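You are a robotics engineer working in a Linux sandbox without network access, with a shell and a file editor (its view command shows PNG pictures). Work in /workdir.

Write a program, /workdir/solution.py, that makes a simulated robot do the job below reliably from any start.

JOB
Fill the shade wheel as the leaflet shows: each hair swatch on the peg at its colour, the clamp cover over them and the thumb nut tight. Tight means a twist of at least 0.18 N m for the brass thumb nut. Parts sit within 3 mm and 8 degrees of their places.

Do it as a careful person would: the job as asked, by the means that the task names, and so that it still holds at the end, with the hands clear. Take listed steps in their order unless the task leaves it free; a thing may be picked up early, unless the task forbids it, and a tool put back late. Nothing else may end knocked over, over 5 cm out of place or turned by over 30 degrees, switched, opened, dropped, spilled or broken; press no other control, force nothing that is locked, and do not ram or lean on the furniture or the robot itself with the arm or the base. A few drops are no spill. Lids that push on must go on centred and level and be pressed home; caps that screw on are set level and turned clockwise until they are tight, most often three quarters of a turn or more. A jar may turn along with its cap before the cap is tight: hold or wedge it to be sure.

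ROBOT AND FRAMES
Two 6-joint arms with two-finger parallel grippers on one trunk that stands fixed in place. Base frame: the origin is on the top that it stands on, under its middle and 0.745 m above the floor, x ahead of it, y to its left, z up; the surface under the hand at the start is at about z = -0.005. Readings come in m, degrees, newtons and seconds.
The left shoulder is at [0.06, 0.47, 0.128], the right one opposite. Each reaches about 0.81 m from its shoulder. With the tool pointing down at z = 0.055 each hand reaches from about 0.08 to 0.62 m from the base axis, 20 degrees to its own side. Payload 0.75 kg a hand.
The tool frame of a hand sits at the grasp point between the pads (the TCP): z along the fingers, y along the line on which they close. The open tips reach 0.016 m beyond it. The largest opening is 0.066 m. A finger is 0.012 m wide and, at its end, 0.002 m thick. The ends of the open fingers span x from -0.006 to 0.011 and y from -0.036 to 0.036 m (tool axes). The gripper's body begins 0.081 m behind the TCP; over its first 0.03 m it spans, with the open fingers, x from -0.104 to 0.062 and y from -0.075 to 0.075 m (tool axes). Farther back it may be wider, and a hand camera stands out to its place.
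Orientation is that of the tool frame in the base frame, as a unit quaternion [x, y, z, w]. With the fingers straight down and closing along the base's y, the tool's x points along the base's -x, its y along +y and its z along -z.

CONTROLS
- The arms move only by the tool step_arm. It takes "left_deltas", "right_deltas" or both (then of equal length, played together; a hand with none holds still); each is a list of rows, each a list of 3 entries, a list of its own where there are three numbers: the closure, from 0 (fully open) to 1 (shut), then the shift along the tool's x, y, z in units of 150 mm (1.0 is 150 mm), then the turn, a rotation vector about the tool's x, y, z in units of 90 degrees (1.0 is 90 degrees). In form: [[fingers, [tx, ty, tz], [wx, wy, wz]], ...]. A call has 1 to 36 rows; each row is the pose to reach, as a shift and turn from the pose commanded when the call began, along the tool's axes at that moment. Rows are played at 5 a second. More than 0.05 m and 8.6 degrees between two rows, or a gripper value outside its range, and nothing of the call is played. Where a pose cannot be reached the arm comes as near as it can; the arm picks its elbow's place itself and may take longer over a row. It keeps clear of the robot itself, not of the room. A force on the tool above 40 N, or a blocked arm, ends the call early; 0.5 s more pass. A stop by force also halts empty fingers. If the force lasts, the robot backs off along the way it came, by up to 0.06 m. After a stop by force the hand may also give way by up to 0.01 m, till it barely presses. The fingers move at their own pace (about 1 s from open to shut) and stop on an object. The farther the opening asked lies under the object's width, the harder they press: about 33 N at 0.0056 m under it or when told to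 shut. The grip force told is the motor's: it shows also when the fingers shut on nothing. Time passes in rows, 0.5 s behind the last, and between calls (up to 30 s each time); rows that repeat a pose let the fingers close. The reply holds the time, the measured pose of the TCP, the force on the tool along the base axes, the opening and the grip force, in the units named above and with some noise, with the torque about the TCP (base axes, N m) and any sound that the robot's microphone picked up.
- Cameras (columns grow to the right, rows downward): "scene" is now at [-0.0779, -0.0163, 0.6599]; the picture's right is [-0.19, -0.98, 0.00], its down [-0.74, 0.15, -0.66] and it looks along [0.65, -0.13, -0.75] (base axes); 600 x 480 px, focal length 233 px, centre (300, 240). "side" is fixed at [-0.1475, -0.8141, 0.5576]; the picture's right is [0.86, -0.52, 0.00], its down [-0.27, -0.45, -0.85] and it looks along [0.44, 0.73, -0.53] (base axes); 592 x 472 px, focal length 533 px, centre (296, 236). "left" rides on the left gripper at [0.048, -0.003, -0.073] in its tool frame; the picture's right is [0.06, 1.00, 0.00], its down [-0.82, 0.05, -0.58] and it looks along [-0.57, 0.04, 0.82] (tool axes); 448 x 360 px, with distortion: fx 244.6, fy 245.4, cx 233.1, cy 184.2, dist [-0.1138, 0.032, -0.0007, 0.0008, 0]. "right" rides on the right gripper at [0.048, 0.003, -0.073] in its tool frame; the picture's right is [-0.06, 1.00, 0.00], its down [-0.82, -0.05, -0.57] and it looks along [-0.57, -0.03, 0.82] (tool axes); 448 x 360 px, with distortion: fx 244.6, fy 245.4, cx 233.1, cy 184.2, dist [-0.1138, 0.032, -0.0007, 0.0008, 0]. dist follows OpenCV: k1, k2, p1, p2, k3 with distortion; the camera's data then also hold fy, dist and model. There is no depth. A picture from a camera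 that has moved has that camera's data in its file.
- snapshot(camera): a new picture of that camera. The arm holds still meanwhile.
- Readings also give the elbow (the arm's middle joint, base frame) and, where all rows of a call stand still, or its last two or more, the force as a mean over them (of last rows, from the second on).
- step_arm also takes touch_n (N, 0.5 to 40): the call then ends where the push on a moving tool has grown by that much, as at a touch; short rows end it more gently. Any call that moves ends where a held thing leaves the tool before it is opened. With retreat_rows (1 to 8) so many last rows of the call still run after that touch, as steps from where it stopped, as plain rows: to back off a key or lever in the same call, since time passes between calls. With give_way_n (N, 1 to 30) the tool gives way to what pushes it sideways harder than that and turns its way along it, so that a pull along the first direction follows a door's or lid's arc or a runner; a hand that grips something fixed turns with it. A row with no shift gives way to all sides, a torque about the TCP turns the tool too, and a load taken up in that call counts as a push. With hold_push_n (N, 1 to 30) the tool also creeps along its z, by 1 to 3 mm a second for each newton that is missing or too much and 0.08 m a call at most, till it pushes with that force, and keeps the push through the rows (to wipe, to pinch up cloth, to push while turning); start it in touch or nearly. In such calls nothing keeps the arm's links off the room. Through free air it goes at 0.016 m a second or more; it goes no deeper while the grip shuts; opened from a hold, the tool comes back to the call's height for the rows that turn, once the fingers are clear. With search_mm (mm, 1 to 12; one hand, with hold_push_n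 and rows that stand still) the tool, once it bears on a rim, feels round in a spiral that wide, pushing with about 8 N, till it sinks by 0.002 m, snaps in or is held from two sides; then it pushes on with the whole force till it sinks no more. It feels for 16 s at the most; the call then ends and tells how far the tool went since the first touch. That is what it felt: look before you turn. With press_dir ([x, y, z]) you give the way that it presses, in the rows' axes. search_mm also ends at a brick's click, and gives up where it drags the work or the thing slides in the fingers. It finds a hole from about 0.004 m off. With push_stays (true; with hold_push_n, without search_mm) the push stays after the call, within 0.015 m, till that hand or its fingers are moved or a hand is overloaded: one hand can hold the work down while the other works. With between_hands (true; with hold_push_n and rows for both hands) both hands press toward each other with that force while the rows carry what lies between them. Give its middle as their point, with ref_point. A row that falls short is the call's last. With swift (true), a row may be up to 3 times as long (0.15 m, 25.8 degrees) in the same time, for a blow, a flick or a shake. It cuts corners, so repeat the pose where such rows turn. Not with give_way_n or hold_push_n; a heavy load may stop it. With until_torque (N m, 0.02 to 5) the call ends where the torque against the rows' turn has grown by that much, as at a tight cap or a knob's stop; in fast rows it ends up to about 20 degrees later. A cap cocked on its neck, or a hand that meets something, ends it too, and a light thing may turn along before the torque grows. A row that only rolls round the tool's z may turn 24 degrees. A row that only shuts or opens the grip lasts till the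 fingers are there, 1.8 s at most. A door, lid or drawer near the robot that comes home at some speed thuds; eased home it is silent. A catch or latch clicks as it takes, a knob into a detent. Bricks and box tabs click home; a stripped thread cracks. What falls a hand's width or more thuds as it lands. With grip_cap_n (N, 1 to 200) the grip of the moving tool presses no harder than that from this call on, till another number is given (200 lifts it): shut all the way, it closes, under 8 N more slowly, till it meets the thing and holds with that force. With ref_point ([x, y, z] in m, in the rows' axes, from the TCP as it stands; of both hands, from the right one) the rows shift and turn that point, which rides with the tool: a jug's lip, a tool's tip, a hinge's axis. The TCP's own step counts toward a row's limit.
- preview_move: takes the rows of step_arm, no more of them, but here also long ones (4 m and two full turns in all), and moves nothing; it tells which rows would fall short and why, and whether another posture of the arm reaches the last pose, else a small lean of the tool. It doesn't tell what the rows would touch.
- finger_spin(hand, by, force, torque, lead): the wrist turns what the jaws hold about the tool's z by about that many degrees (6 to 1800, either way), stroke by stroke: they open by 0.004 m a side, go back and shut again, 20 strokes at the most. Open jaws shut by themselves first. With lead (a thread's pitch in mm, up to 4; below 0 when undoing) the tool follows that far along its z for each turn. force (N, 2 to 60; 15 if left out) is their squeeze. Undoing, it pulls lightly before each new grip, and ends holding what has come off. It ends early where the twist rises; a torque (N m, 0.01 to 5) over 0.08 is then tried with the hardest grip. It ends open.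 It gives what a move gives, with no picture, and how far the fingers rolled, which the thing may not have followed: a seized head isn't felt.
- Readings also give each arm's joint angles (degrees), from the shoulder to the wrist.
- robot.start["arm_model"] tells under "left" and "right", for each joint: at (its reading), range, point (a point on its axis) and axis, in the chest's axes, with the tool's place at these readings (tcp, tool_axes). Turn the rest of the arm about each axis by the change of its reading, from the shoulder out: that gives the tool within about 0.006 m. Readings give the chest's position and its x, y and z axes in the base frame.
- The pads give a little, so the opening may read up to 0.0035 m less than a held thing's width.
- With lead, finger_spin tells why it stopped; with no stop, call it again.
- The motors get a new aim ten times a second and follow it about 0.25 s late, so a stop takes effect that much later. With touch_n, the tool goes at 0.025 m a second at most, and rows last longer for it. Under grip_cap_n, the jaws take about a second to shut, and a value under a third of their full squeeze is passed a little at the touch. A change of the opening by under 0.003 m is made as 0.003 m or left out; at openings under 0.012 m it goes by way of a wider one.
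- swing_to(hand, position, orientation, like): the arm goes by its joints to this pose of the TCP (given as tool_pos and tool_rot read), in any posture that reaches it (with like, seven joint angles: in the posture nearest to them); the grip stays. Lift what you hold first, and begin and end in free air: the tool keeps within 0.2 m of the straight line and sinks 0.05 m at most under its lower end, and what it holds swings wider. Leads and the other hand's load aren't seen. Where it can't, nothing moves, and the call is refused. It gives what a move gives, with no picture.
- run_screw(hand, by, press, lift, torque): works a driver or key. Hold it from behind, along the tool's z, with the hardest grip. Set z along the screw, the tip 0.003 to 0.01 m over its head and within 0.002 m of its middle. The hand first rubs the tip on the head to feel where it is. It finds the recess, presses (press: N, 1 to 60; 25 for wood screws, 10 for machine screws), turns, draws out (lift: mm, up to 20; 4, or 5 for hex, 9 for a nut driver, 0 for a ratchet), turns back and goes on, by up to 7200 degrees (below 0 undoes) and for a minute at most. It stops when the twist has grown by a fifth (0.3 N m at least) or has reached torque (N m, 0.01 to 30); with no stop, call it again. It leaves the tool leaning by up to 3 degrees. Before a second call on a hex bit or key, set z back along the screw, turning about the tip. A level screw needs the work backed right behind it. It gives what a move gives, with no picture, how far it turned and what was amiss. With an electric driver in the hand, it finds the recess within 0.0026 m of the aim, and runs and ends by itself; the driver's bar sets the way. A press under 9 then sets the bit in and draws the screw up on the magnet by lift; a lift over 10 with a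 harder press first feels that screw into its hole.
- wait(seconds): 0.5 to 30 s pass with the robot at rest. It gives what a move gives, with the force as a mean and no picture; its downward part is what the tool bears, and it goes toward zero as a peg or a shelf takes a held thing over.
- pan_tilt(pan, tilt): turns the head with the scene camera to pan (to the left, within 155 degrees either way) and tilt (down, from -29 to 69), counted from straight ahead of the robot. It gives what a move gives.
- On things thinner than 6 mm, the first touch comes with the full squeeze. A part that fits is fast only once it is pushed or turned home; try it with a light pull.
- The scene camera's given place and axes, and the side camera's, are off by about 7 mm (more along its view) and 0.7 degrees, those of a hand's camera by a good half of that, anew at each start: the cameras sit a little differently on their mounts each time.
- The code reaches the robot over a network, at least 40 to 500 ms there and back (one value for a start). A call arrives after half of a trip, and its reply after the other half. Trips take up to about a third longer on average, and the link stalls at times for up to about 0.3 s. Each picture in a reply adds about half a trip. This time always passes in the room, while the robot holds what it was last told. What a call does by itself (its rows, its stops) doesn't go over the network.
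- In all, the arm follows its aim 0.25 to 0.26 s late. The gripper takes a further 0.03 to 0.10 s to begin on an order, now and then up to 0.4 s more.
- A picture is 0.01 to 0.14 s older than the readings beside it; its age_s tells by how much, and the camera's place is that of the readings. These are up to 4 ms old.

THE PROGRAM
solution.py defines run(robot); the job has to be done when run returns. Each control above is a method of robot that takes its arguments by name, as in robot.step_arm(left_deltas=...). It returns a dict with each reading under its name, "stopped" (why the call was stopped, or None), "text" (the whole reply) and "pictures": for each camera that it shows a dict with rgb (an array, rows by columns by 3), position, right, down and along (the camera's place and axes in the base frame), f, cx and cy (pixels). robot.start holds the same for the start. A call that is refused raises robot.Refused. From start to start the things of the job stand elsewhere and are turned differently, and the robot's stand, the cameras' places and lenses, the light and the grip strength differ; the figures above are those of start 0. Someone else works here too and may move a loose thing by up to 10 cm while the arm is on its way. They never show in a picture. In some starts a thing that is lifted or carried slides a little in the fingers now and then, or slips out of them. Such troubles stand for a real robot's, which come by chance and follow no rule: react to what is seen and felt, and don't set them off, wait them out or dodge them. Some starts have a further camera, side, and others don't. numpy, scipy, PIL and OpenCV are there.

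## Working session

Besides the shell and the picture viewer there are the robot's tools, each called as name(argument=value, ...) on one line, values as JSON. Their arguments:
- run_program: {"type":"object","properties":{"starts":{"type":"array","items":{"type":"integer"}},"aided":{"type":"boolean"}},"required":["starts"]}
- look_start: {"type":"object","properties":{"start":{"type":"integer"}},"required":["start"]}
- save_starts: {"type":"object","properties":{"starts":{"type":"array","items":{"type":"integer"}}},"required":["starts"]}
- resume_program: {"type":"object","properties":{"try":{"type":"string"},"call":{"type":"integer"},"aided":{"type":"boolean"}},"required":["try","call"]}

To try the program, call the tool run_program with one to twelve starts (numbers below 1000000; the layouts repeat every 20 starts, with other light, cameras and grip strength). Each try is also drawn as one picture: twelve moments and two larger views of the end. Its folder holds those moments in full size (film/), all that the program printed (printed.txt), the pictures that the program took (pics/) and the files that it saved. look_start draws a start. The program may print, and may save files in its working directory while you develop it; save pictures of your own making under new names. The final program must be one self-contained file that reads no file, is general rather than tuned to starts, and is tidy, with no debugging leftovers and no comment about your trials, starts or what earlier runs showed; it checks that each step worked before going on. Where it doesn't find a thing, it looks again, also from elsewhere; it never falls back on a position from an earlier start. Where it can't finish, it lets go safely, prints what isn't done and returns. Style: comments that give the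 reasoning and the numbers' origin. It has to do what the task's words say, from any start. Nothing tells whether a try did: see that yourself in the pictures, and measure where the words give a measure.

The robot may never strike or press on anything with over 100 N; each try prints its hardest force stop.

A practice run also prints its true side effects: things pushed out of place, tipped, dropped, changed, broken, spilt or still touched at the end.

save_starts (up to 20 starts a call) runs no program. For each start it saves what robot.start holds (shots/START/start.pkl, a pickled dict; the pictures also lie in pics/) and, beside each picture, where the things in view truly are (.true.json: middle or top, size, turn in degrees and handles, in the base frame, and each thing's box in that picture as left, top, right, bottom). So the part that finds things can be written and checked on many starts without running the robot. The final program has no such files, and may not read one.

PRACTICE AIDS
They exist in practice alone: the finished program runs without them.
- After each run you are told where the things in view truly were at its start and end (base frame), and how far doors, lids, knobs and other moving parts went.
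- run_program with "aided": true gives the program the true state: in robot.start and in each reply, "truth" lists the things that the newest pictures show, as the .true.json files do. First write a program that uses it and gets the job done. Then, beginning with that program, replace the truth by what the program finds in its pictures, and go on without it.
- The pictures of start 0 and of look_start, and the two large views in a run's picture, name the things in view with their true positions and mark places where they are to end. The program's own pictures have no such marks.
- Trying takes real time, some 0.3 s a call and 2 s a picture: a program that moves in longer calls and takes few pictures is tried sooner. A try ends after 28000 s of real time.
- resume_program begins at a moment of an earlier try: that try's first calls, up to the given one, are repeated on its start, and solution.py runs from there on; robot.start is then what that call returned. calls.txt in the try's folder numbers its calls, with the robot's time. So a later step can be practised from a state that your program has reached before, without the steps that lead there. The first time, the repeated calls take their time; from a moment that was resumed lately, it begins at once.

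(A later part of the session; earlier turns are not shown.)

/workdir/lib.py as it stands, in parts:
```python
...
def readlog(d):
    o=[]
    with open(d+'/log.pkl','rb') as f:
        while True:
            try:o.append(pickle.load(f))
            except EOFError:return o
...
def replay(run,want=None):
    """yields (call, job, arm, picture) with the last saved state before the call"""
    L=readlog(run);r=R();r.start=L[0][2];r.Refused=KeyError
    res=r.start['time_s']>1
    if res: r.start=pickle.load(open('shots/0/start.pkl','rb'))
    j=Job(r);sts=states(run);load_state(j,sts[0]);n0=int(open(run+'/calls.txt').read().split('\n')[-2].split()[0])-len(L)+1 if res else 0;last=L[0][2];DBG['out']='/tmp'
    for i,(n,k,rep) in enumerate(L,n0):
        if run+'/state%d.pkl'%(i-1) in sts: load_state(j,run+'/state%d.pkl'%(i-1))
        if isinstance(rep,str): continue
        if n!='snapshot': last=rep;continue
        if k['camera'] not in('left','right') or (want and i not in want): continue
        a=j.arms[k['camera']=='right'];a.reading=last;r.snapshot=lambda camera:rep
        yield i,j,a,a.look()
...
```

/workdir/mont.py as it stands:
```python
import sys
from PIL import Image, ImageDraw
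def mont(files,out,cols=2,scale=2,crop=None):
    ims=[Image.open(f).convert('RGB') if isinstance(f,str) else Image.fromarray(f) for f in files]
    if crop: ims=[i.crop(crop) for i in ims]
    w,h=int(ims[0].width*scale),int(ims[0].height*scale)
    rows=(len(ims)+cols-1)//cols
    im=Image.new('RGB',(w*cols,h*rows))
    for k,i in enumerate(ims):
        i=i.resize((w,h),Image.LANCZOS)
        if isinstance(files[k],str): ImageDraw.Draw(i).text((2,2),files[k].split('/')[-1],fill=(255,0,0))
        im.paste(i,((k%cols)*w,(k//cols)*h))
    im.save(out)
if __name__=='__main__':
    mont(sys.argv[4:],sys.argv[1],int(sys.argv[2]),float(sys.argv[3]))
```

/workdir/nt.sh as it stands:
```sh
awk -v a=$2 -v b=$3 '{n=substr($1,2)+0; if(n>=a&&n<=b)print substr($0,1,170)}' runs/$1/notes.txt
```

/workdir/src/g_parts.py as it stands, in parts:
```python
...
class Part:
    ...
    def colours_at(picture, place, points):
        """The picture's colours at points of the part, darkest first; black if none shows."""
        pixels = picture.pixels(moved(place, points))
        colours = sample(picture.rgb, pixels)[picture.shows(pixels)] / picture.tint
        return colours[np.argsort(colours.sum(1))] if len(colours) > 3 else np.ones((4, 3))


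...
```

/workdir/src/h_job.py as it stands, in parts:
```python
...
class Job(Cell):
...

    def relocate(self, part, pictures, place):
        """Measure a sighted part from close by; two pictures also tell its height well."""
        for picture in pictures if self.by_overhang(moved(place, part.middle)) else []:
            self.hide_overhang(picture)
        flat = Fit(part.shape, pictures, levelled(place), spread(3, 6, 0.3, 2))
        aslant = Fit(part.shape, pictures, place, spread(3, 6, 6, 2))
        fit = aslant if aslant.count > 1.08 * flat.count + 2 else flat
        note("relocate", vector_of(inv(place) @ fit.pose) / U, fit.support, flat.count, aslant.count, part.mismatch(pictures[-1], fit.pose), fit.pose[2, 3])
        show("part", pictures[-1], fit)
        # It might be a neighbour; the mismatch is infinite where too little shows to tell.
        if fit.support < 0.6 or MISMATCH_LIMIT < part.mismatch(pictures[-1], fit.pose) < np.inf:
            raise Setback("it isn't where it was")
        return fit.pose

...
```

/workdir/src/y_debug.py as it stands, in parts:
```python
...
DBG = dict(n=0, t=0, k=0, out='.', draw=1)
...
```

```bash
cd /workdir && ./nt.sh 046_start13060 169 190 | cut -c1-150; echo; ./nt.sh 046_start13060 250 290 | cut -c1-150 | grep -v "  at"|head -22; echo; ./nt.sh 046_start13060 557 680 | cut -c1-150| grep -v "  drag\|Cover\|Nut\|brown \|black "; echo;  ./nt.sh 046_start14061 195 554 | grep "DRAG\|SHOVED\|SETB\|red sw', [0-9]\.\|Edgew" | cut -c1-150
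```

```text
[169 243s] SHOVED teal swatch 142.43 51.87 145.34
[171 245s] sighting Swatch [131.39 -19.84  -2.61  -0.02   0.06  53.36] [('teal s', 0.6), ('blue s', 102.9)] 0.16
[171 245s] sighting Cover [404.82 175.49   5.33   0.51  -0.26   0.00] [('clamp ', 0.0), ('red sw', inf)] 0.15
[171 245s] plan teal swatch inf 5.60 0.19
[171 245s]   grasp left (2, -10, True)
[171 245s]   grasp right (28.5, -5, False)
[173 250s] meeting [130.00  45.36  -2.74   0.00   0.00 120.00] 1.70 260
[176 255s] relocate [ 0.48  0.29 -0.79 -0.02 -0.14 -0.13] 1.00 40 40 7560.70 -3.40
[176 255s] SETBACK teal swatch it isn't where it was
[181 263s] sighting Swatch [131.10 -20.18  -3.39  -0.02   0.08  53.40] [('teal s', 0.7), ('blue s', 106.6)] 0.16
[181 263s] plan teal swatch inf 5.82 0.19
[181 263s]   grasp left (2, -10, True)
[181 263s]   grasp right (28.5, -5, False)
[183 269s] meeting [130.00  45.36  -2.74   0.00   0.00 120.00] 1.70 262
[186 274s] relocate [ 0.41  0.18 -0.28 -0.02 -0.09 -0.15] 1.00 40 40 7568.92 -3.67
[186 274s] SETBACK teal swatch it isn't where it was

[250 385s] SHOVED blue swatch 115.46 -62.18 -169.51
[250 385s] plan blue swatch 5.59 0.00 0.15
[250 385s]   grasp left (28.5, 5, False)
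[250 385s]   grasp right (28.5, -5, False)
[252 388s] meeting [112.64  56.96  -2.74   0.00   0.00  72.00] 1.59 251
[255 393s] relocate [ 7.07  4.30 10.49 -0.02 -0.00  2.99] 0.23 14 15 196.25 14.98
[255 393s] SETBACK blue swatch it isn't where it was
[260 401s] sighting Swatch [247.06 171.55   8.73   0.01  -0.11  -3.77] [('black ', 1.7), ('grey s', 15.1)] 0.18
[260 401s] sighting Swatch [253.67 272.71   6.87   0.20  -0.20  -3.84] [('pink s', 1.9), ('brown ', 26.0)] 0.14
[260 401s] sighting Cover [406.17 175.26   4.94   0.14  -0.02  -0.00] [('clamp ', 0.0), ('red sw', inf)] 0.20
[262 405s] sighting Cover [408.00 175.92   1.33   0.08  -0.04   0.00] [('clamp ', 0.0), ('red sw', inf)] 0.21
[264 409s] sighting Swatch [132.88 -18.60   0.96   0.02  -0.02  53.50] [('teal s', 1.4), ('blue s', 89.3)] 0.09
[264 409s] sighting Swatch [143.42 -43.40   3.29  -0.02   0.07 -62.60] [('blue s', 2.3), ('purple', 57.2)] 0.06
[264 409s] DRAG 1 [59.99 -0.01  8.05] [ 0.50  0.04 -0.87] [-0.07  1.00 -0.00] 14.05 48.91 1.88
[270 425s]   drag [171.24 -95.88  11.48] [-1.30  4.20  6.50]
[271 426s]   drag [171.96 -95.29   4.62] [-0.70  4.30  8.90]
[272 429s]   drag [123.93 -98.03   4.70] [ 4.10 -6.30  3.80]
[278 440s] sighting Swatch [ 95.19 -49.40  -2.27  -0.03  -0.03 -64.20] [('blue s', 1.0), ('teal s', 57.6)] 0.14
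[278 440s] sighting Swatch [130.73 -20.75  -2.46  -0.06   0.12  53.31] [('teal s', 0.7), ('blue s', 92.6)] 0.14
[278 440s] plan blue swatch inf 3.70 0.15
[278 440s]   grasp right (69, -5, True)
[278 440s]   grasp right (28.5, -5, False)

[557 844s] SHOVED grey swatch 100.79 -174.31 -169.57
[559 846s] sighting Swatch [ 205.20  -74.58    2.97    0.02   -0.02 -170.73] [('grey s', 0.8), ('white ', 1.3)] 0.05
[559 846s] DRAG 1 [73.21 -1.57 10.89] [ 0.49  0.30 -0.82] [-0.70 -0.43 -0.57] 27.60 45.68 1.53
[575 879s] sighting Swatch [ 202.10  -74.26    0.46    0.02   -0.03 -170.31] [('white ', 0.8), ('grey s', 1.6)] 0.06
[575 879s] DRAG 1 [73.20 -1.53 10.88] [ 0.49  0.30 -0.82] [-0.70 -0.43 -0.57] 31.00 45.68 1.48
[592 913s] sighting Swatch [ 199.52  -73.34   -0.28    0.02   -0.05 -169.46] [('white ', 0.6), ('grey s', 2.1)] 0.06
[592 913s] DRAG 1 [73.18 -1.47 11.42] [ 0.49  0.30 -0.82] [-0.70 -0.43 -0.57] 33.31 45.68 1.48
[643 1012s] sighting Swatch [ 299.28 -250.76   -0.72   -2.75    3.17  -95.39] [('white ', 1.8), ('grey s', 6.0)] 0.06
[643 1012s] plan grey swatch 0.00 0.00 0.00
[643 1012s]   grasp right (28.5, 5, False)
[646 1018s] relocate [-2.53  7.38  1.80  3.72 -0.14  1.40] 0.30 17 16 13.81 0.60
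[646 1018s] SETBACK grey swatch it isn't where it was
[674 1072s] sighting Swatch [131.42 -19.58  -2.80   0.01   0.00  53.37] [('teal s', 0.7), ('blue s', 104.0)] 0.15
[674 1072s] sighting Swatch [315.71 190.47   0.62   4.99   0.65  88.17] [('white ', 0.8), ('grey s', 7.5)] 0.06
[674 1072s] plan grey swatch 6.61 0.00 0.00
[674 1072s]   grasp left (28.5, 5, False)
[674 1072s]   grasp right (28.5, 5, False)
[676 1077s] meeting [70.00 80.00 -2.74  0.00  0.00  0.00] 2.59 249
[679 1082s] relocate [-1.72 -3.28  8.79 -3.69  2.65 -2.22] 0.31 19 21 9.40 9.09
[679 1082s] SETBACK grey swatch it isn't where it was
[680 1084s]   grasp left (28.5, 5, False)

[195 242s] SHOVED teal swatch 102.21 -18.01 174.55
[229 280s] DRAG 0 [ 4.07 -0.42 13.87] [ 0.52 -0.24 -0.82] [-0.75  0.34 -0.57] 23.83 48.91 1.55
[258 318s] SHOVED blue swatch 110.59 -18.66 169.68
[317 390s] DRAG 0 [-0.00 -0.00 11.00] [ 0.29 -0.18 -0.94] [ 0.52  0.86 -0.00] 27.35 48.91 1.46
[348 433s] SHOVED purple swatch 115.46 -62.18 143.33
[403 497s] DRAG 1 [73.19 -0.40 14.21] [ 0.59  0.26 -0.77] [-0.70 -0.31 -0.64] 8.78 48.91 2.59
[433 539s] SHOVED pink swatch 96.38 -162.25 -170.60
[436 542s] DRAG 1 [74.25 -0.72  8.59] [ 0.53  0.22 -0.82] [-0.76 -0.31 -0.57] 12.95 48.91 1.95
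[503 633s] DRAG 0 [77.00 -0.00 11.00] [ 0.29 -0.19 -0.94] [ 0.55  0.84 -0.00] 44.65 50.00 1.27
[533 674s] SHOVED white swatch 134.42 118.64 154.12
[537 680s] SETBACK white swatch it isn't where it was
[538 682s] DRAG 0 [72.34  5.52 11.32] [-0.02 -0.50 -0.87] [ 0.04  0.87 -0.50] 50.93 33.46 1.82
[551 704s] sighting Edgewise [512.09 -62.88   0.53  -2.38  -4.93  88.24] [('white ', 2.0), ('pink s', 43.7)] 0.06
[551 704s] sighting Edgewise [515.42 -13.35   0.36   0.42  -6.43 -97.15] [('white ', 2.2), ('pink s', 43.7)] 0.05
```

```bash
cd /workdir && for r in 13060 14061 16063; do grep -A3 "DRAG" runs/046_start$r/notes.txt | grep -v "^--" | awk '/DRAG/{printf "\n%s %s %s %s %s |",$1,$4,$5,$6,$7; n=0; next}{n++; if(n>1){$1="";$2="";$3=""; printf "%s",$0}}'; done | tr -s ' '; python3 - <<'EOF'
from lib import *
DBG['out']='/tmp'
o=[]
for i,j,a,p in replay('runs/046_start14061',range(190,554)):
    red=j.parts[0];g=j.wheel@red.seat;c=red.colours_at(p,g,red.hair_points)
    if len(c)>40: m=np.median(c,0);o.append((i,int(m[0]>2*m[1])))
print();print(' '.join('%d:%d'%x for x in o))
EOF
```

```text
[140 0 [77.00 -0.00 11.00] | [-0.03 -0.16 -0.05 0.01 -0.02 -0.01] 0.98 119 119 0.40 8.19 9.97 [ 0.25 -0.59 0.34] [ 0.90 -0.40 7.10] 288.13
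[219 1 [77.00 -0.00 11.00] | [ 0.01 -0.04 -0.04 -0.01 0.02 -0.01] 0.99 121 121 0.45 8.84 10.58 [-0.55 -0.43 0.01] [ 1.20 -0.70 6.40] 435.12
[264 1 [59.99 -0.01 8.05] | [171.96 -95.29 4.62] [-0.70 4.30 8.90] [123.93 -98.03 4.70] [ 4.10 -6.30 3.80]
[326 1 [ 3.83 1.44 | [-0.13 0.47 -0.30 0.00 -0.03 -0.12] 0.82 100 101 0.48 9.10 10.83 [ 0.08 -0.19 0.32] [3.90 0.00 7.60] 255.15
[385 1 [28.47 2.18 13.87] | [-0.00 0.02 0.05 0.00 -0.02 0.03] 0.93 114 114 0.48 8.45 10.24 [-0.65 0.43 -0.19] [1.70 0.00 6.80] 333.25
[446 1 [ 0.00 -0.00 | [-0.06 -0.14 -0.15 -0.00 0.02 0.01] 0.91 111 111 0.44 9.23 10.92 [-0.11 0.67 0.41] [3.60 1.80 5.70] 319.33
[527 1 [73.37 -1.89 13.87] | [-0.09 -0.06 -0.24 -0.00 -0.03 0.03] 0.84 103 103 0.21 9.42 11.17 [0.35 0.40 0.29] [2.00 1.00 7.40] 231.27
[559 1 [73.21 -1.57 10.89] | [132.52 -83.30 6.12] [-1.80 2.60 9.00] [ 90.29 -109.88 5.10] [-2.00 13.40 -7.00]
[575 1 [73.20 -1.53 10.88] | [130.05 -82.37 6.17] [ 2.20 0.20 10.40] [ 86.97 -110.13 2.10] [-2.80 14.00 -8.30]
[592 1 [73.18 -1.47 11.42] | [127.53 -82.19 6.44] [-2.60 1.90 11.10] [ 84.42 -110.44 1.52] [-2.50 13.70 -7.50]
[165 1 [ 0.00 0.00 | [ 0.07 -0.06 0.31 0.01 0.13 0.03] 0.99 121 121 0.51 2.73 4.40 [-0.20 -1.15 0.33] [1.80 0.40 7.30] 302.93
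[229 0 [ 4.07 -0.42 | [-0.27 0.20 -0.65 0.03 0.00 -0.11] 0.97 118 113 0.38 2.35 4.08 [-0.77 -0.38 0.32] [ 1.60 -1.10 6.20] 410.68
[317 0 [-0.00 -0.00 11.00] | [ 0.25 0.09 -0.16 -0.00 -0.01 -0.01] 0.96 117 117 0.53 4.44 6.16 [-0.67 0.47 0.31] [2.50 1.90 6.20] 311.12
[403 1 [73.19 -0.40 14.21] | [-0.03 0.07 0.16 0.01 0.00 -0.06] 0.93 114 114 0.62 2.54 4.31 [0.58 0.27 0.15] [ 1.50 -1.20 6.00] 327.19
[436 1 [74.25 -0.72 8.59] | [222.47 -33.61 0.35] [-1.50 -0.70 8.80] [176.65 -53.09 -4.71] [-0.20 14.80 -7.40]
[503 0 [77.00 -0.00 11.00] | [ 0.02 -0.20 -0.88 -0.01 -0.10 -0.01] 0.89 102 102 0.39 2.73 4.09 [-0.26 0.17 0.81] [2.40 2.60 6.50] 383.61
[538 0 [72.34 5.52 11.32] | [505.72 106.70 4.98] [-0.90 -0.10 4.60] [506.72 154.03 4.19] [ 18.60 -10.30 -4.90]
[166 1 [ 4.92 -0.14 | [ 0.02 0.05 -0.51 0.02 0.03 -0.04] 0.97 114 116 2.33 5.15 6.83 [-1.21 0.19 -0.69] [2.40 0.00 7.60] 317.05
[228 1 [ 3.93 1.15 | [ 0.62 0.12 -1.91 0.04 0.15 -0.03] 0.92 105 109 0.77 6.17 7.78 [ 0.87 -0.51 -0.69] [ 1.10 -3.50 6.90] 429.83
[289 0 [77.00 -0.00 11.00] | [ 0.43 -0.15 -1.41 -0.02 0.02 0.10] 0.91 107 108 0.47 6.81 8.47 [-0.80 0.21 0.66] [2.20 1.00 8.00] 255.29
[372 0 [77.00 -0.00 11.00] | [ 0.06 -0.10 -0.03 0.00 0.14 -0.01] 0.87 103 104 0.65 6.39 8.02 [-0.43 -0.16 -0.37] [ 3.70 -1.30 7.10] 344.06
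[453 0 [77.00 -0.00 11.00] | [ 0.37 -0.09 0.98 0.02 -0.02 -0.11] 0.88 83 84 0.13 6.01 7.75 [ 0.54 -0.87 0.43] [0.30 1.90 7.30] 278.14
[517 1 [ 0.00 0.00 | [-0.20 0.00 -0.08 -0.01 0.03 0.01] 0.82 93 90 0.08 7.23 8.92 [0.62 0.39 0.45] [1.10 2.00 8.20] 232.66
[579 0 [-0.00 -0.00 11.00] | [ 0.08 0.22 -0.81 0.02 0.11 -0.10] 0.92 108 107 1.56 6.12 7.73 [ 0.65 -0.29 0.25] [ 3.30 -1.40 7.80] 324.27
[638 0 [-0.00 0.00 11.00] | [-0.24 -0.09 -0.14 0.01 0.08 0.00] 0.96 110 108 1.26 5.87 7.51 [-0.01 -0.66 0.59] [ 2.10 -2.90 7.10] 397.15
[669 0 [-0.01 0.00 8.00] | [173.67 -28.23 2.91] [-0.60 -0.10 10.50] [146.45 14.42 -2.20] [ 3.00 -18.00 -4.20]
200:1 203:1 205:1 260:1 357:1 359:0 438:1 451:1 453:1 455:0 460:0 462:1
```

```bash
cd /workdir && ./nt.sh 046_start14061 433 503 | grep -v "   at\|Cover\|Nut" | cut -c1-140 | head -32; python3 - <<'EOF'
from lib import *
L=readlog('runs/046_start14061');ims=[]
for i,(n,k,r) in enumerate(L):
    if n=='snapshot' and 434<=i<=480:
        im=list(r['pictures'].values())[0]['rgb'].copy()
        if k['camera']=='scene': im=im[170:350,170:394]
        im=cv2.resize(im,(448,360));cv2.putText(im,str(i),(5,25),0,.9,(255,0,0),2);ims.append(im)
mont(ims[:12],'v/a.png',4,0.85)
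EOF
```

```text
[433 539s] SHOVED pink swatch 96.38 -162.25 -170.60
[436 542s] sighting Swatch [ 287.47   -0.93  -10.46  -10.44    7.65 -152.60] [('pink s', 4.3), ('brown ', 39.4)] 0.04
[436 542s] sighting Swatch [ 229.25 -195.10   10.68    4.19    0.08 -101.13] [('white ', 7.4), ('grey s', 14.4)] 0.02
[436 542s] DRAG 1 [74.25 -0.72  8.59] [ 0.53  0.22 -0.82] [-0.76 -0.31 -0.57] 12.95 48.91 1.95
[442 555s]   drag [221.92 -34.68   6.70] [ -2.40 -14.20   3.20]
[443 556s]   drag [222.47 -33.61   0.35] [-1.50 -0.70  8.80]
[444 558s]   drag [176.65 -53.09  -4.71] [-0.20 14.80 -7.40]
[453 572s] sighting Swatch [ 283.40   -0.74    2.60    0.13   -0.01 -152.20] [('pink s', 3.8), ('brown ', 35.5)] 0.06
[453 572s] plan pink swatch inf 4.50 2.58
[453 572s]   grasp right (69, -20, True)
[453 572s]   grasp right (28.5, -20, False)
[455 577s] meeting [157.64 -46.96  -7.90   0.00   0.00 -72.00] 0.32 474
[458 582s] relocate [-3.54  0.76 -8.58 -0.04 -0.08  1.13] 0.84 47 40 inf -5.97
[460 583s] relocate [-3.85  0.12 -3.31  0.02 -0.14 -0.02] 0.74 87 86 inf -9.28
[464 586s] held [ 0.36 -0.52 -0.39  0.18 -2.10 -0.49] 0.67 35 34 18.30
[470 598s] held [-0.19  0.22  0.35 -0.04  2.83 -0.19] 0.98 51 51 18.30
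[474 603s] plan pink swatch 3.42 0.00 2.58
[474 603s]   grasp right (28.5, -15, False)
[478 610s] relocate [-1.67  1.51 -2.41 -0.00  0.01 -0.44] 0.92 60 60 0.39 -10.30
[480 611s] relocate [ 0.26  0.21 -0.79  0.00 -0.02 -0.08] 0.78 101 100 1.46 -11.09
[484 615s] held [-0.00  0.15  0.28 -0.10  0.19  0.06] 0.91 39 41 10.90
[488 620s] held [-0.02 -0.18 -0.01  0.13 -0.46 -0.32] 0.81 35 35 10.90
[488 620s] wheel [-0.99  0.78  0.13  0.05  0.05 -0.24] [0.86] 153
[490 622s] held [-0.06  0.05  0.05 -0.02 -0.04 -0.15] 0.93 39 40 10.90
[490 622s] wheel [ 0.09 -0.70  0.03  0.13  0.03 -0.21] [0.86] 149
[495 625s] held [-0.08  0.11  0.11 -0.06  0.21  0.02] 0.95 40 39 10.90
[495 625s] wheel [ 0.01  0.15  0.18  0.20 -0.01 -0.02] [0.81] 137
[495 625s] THREAD [-0.19  0.69  4.37  0.72 -0.24 -0.37]
[500 629s] wheel [0.09 0.06 0.81 0.10 0.03 0.13] [0.89] 156
[500 629s] SEATED pink swatch [ 0.01  0.07 -0.22  0.03  0.28 -0.85] 0.88 57
[500 629s]   grasp right (28.5, 0, False)
[503 633s] DRAG 0 [77.00 -0.00 11.00] [ 0.29 -0.19 -0.94] [ 0.55  0.84 -0.00] 44.65 50.00 1.27
```

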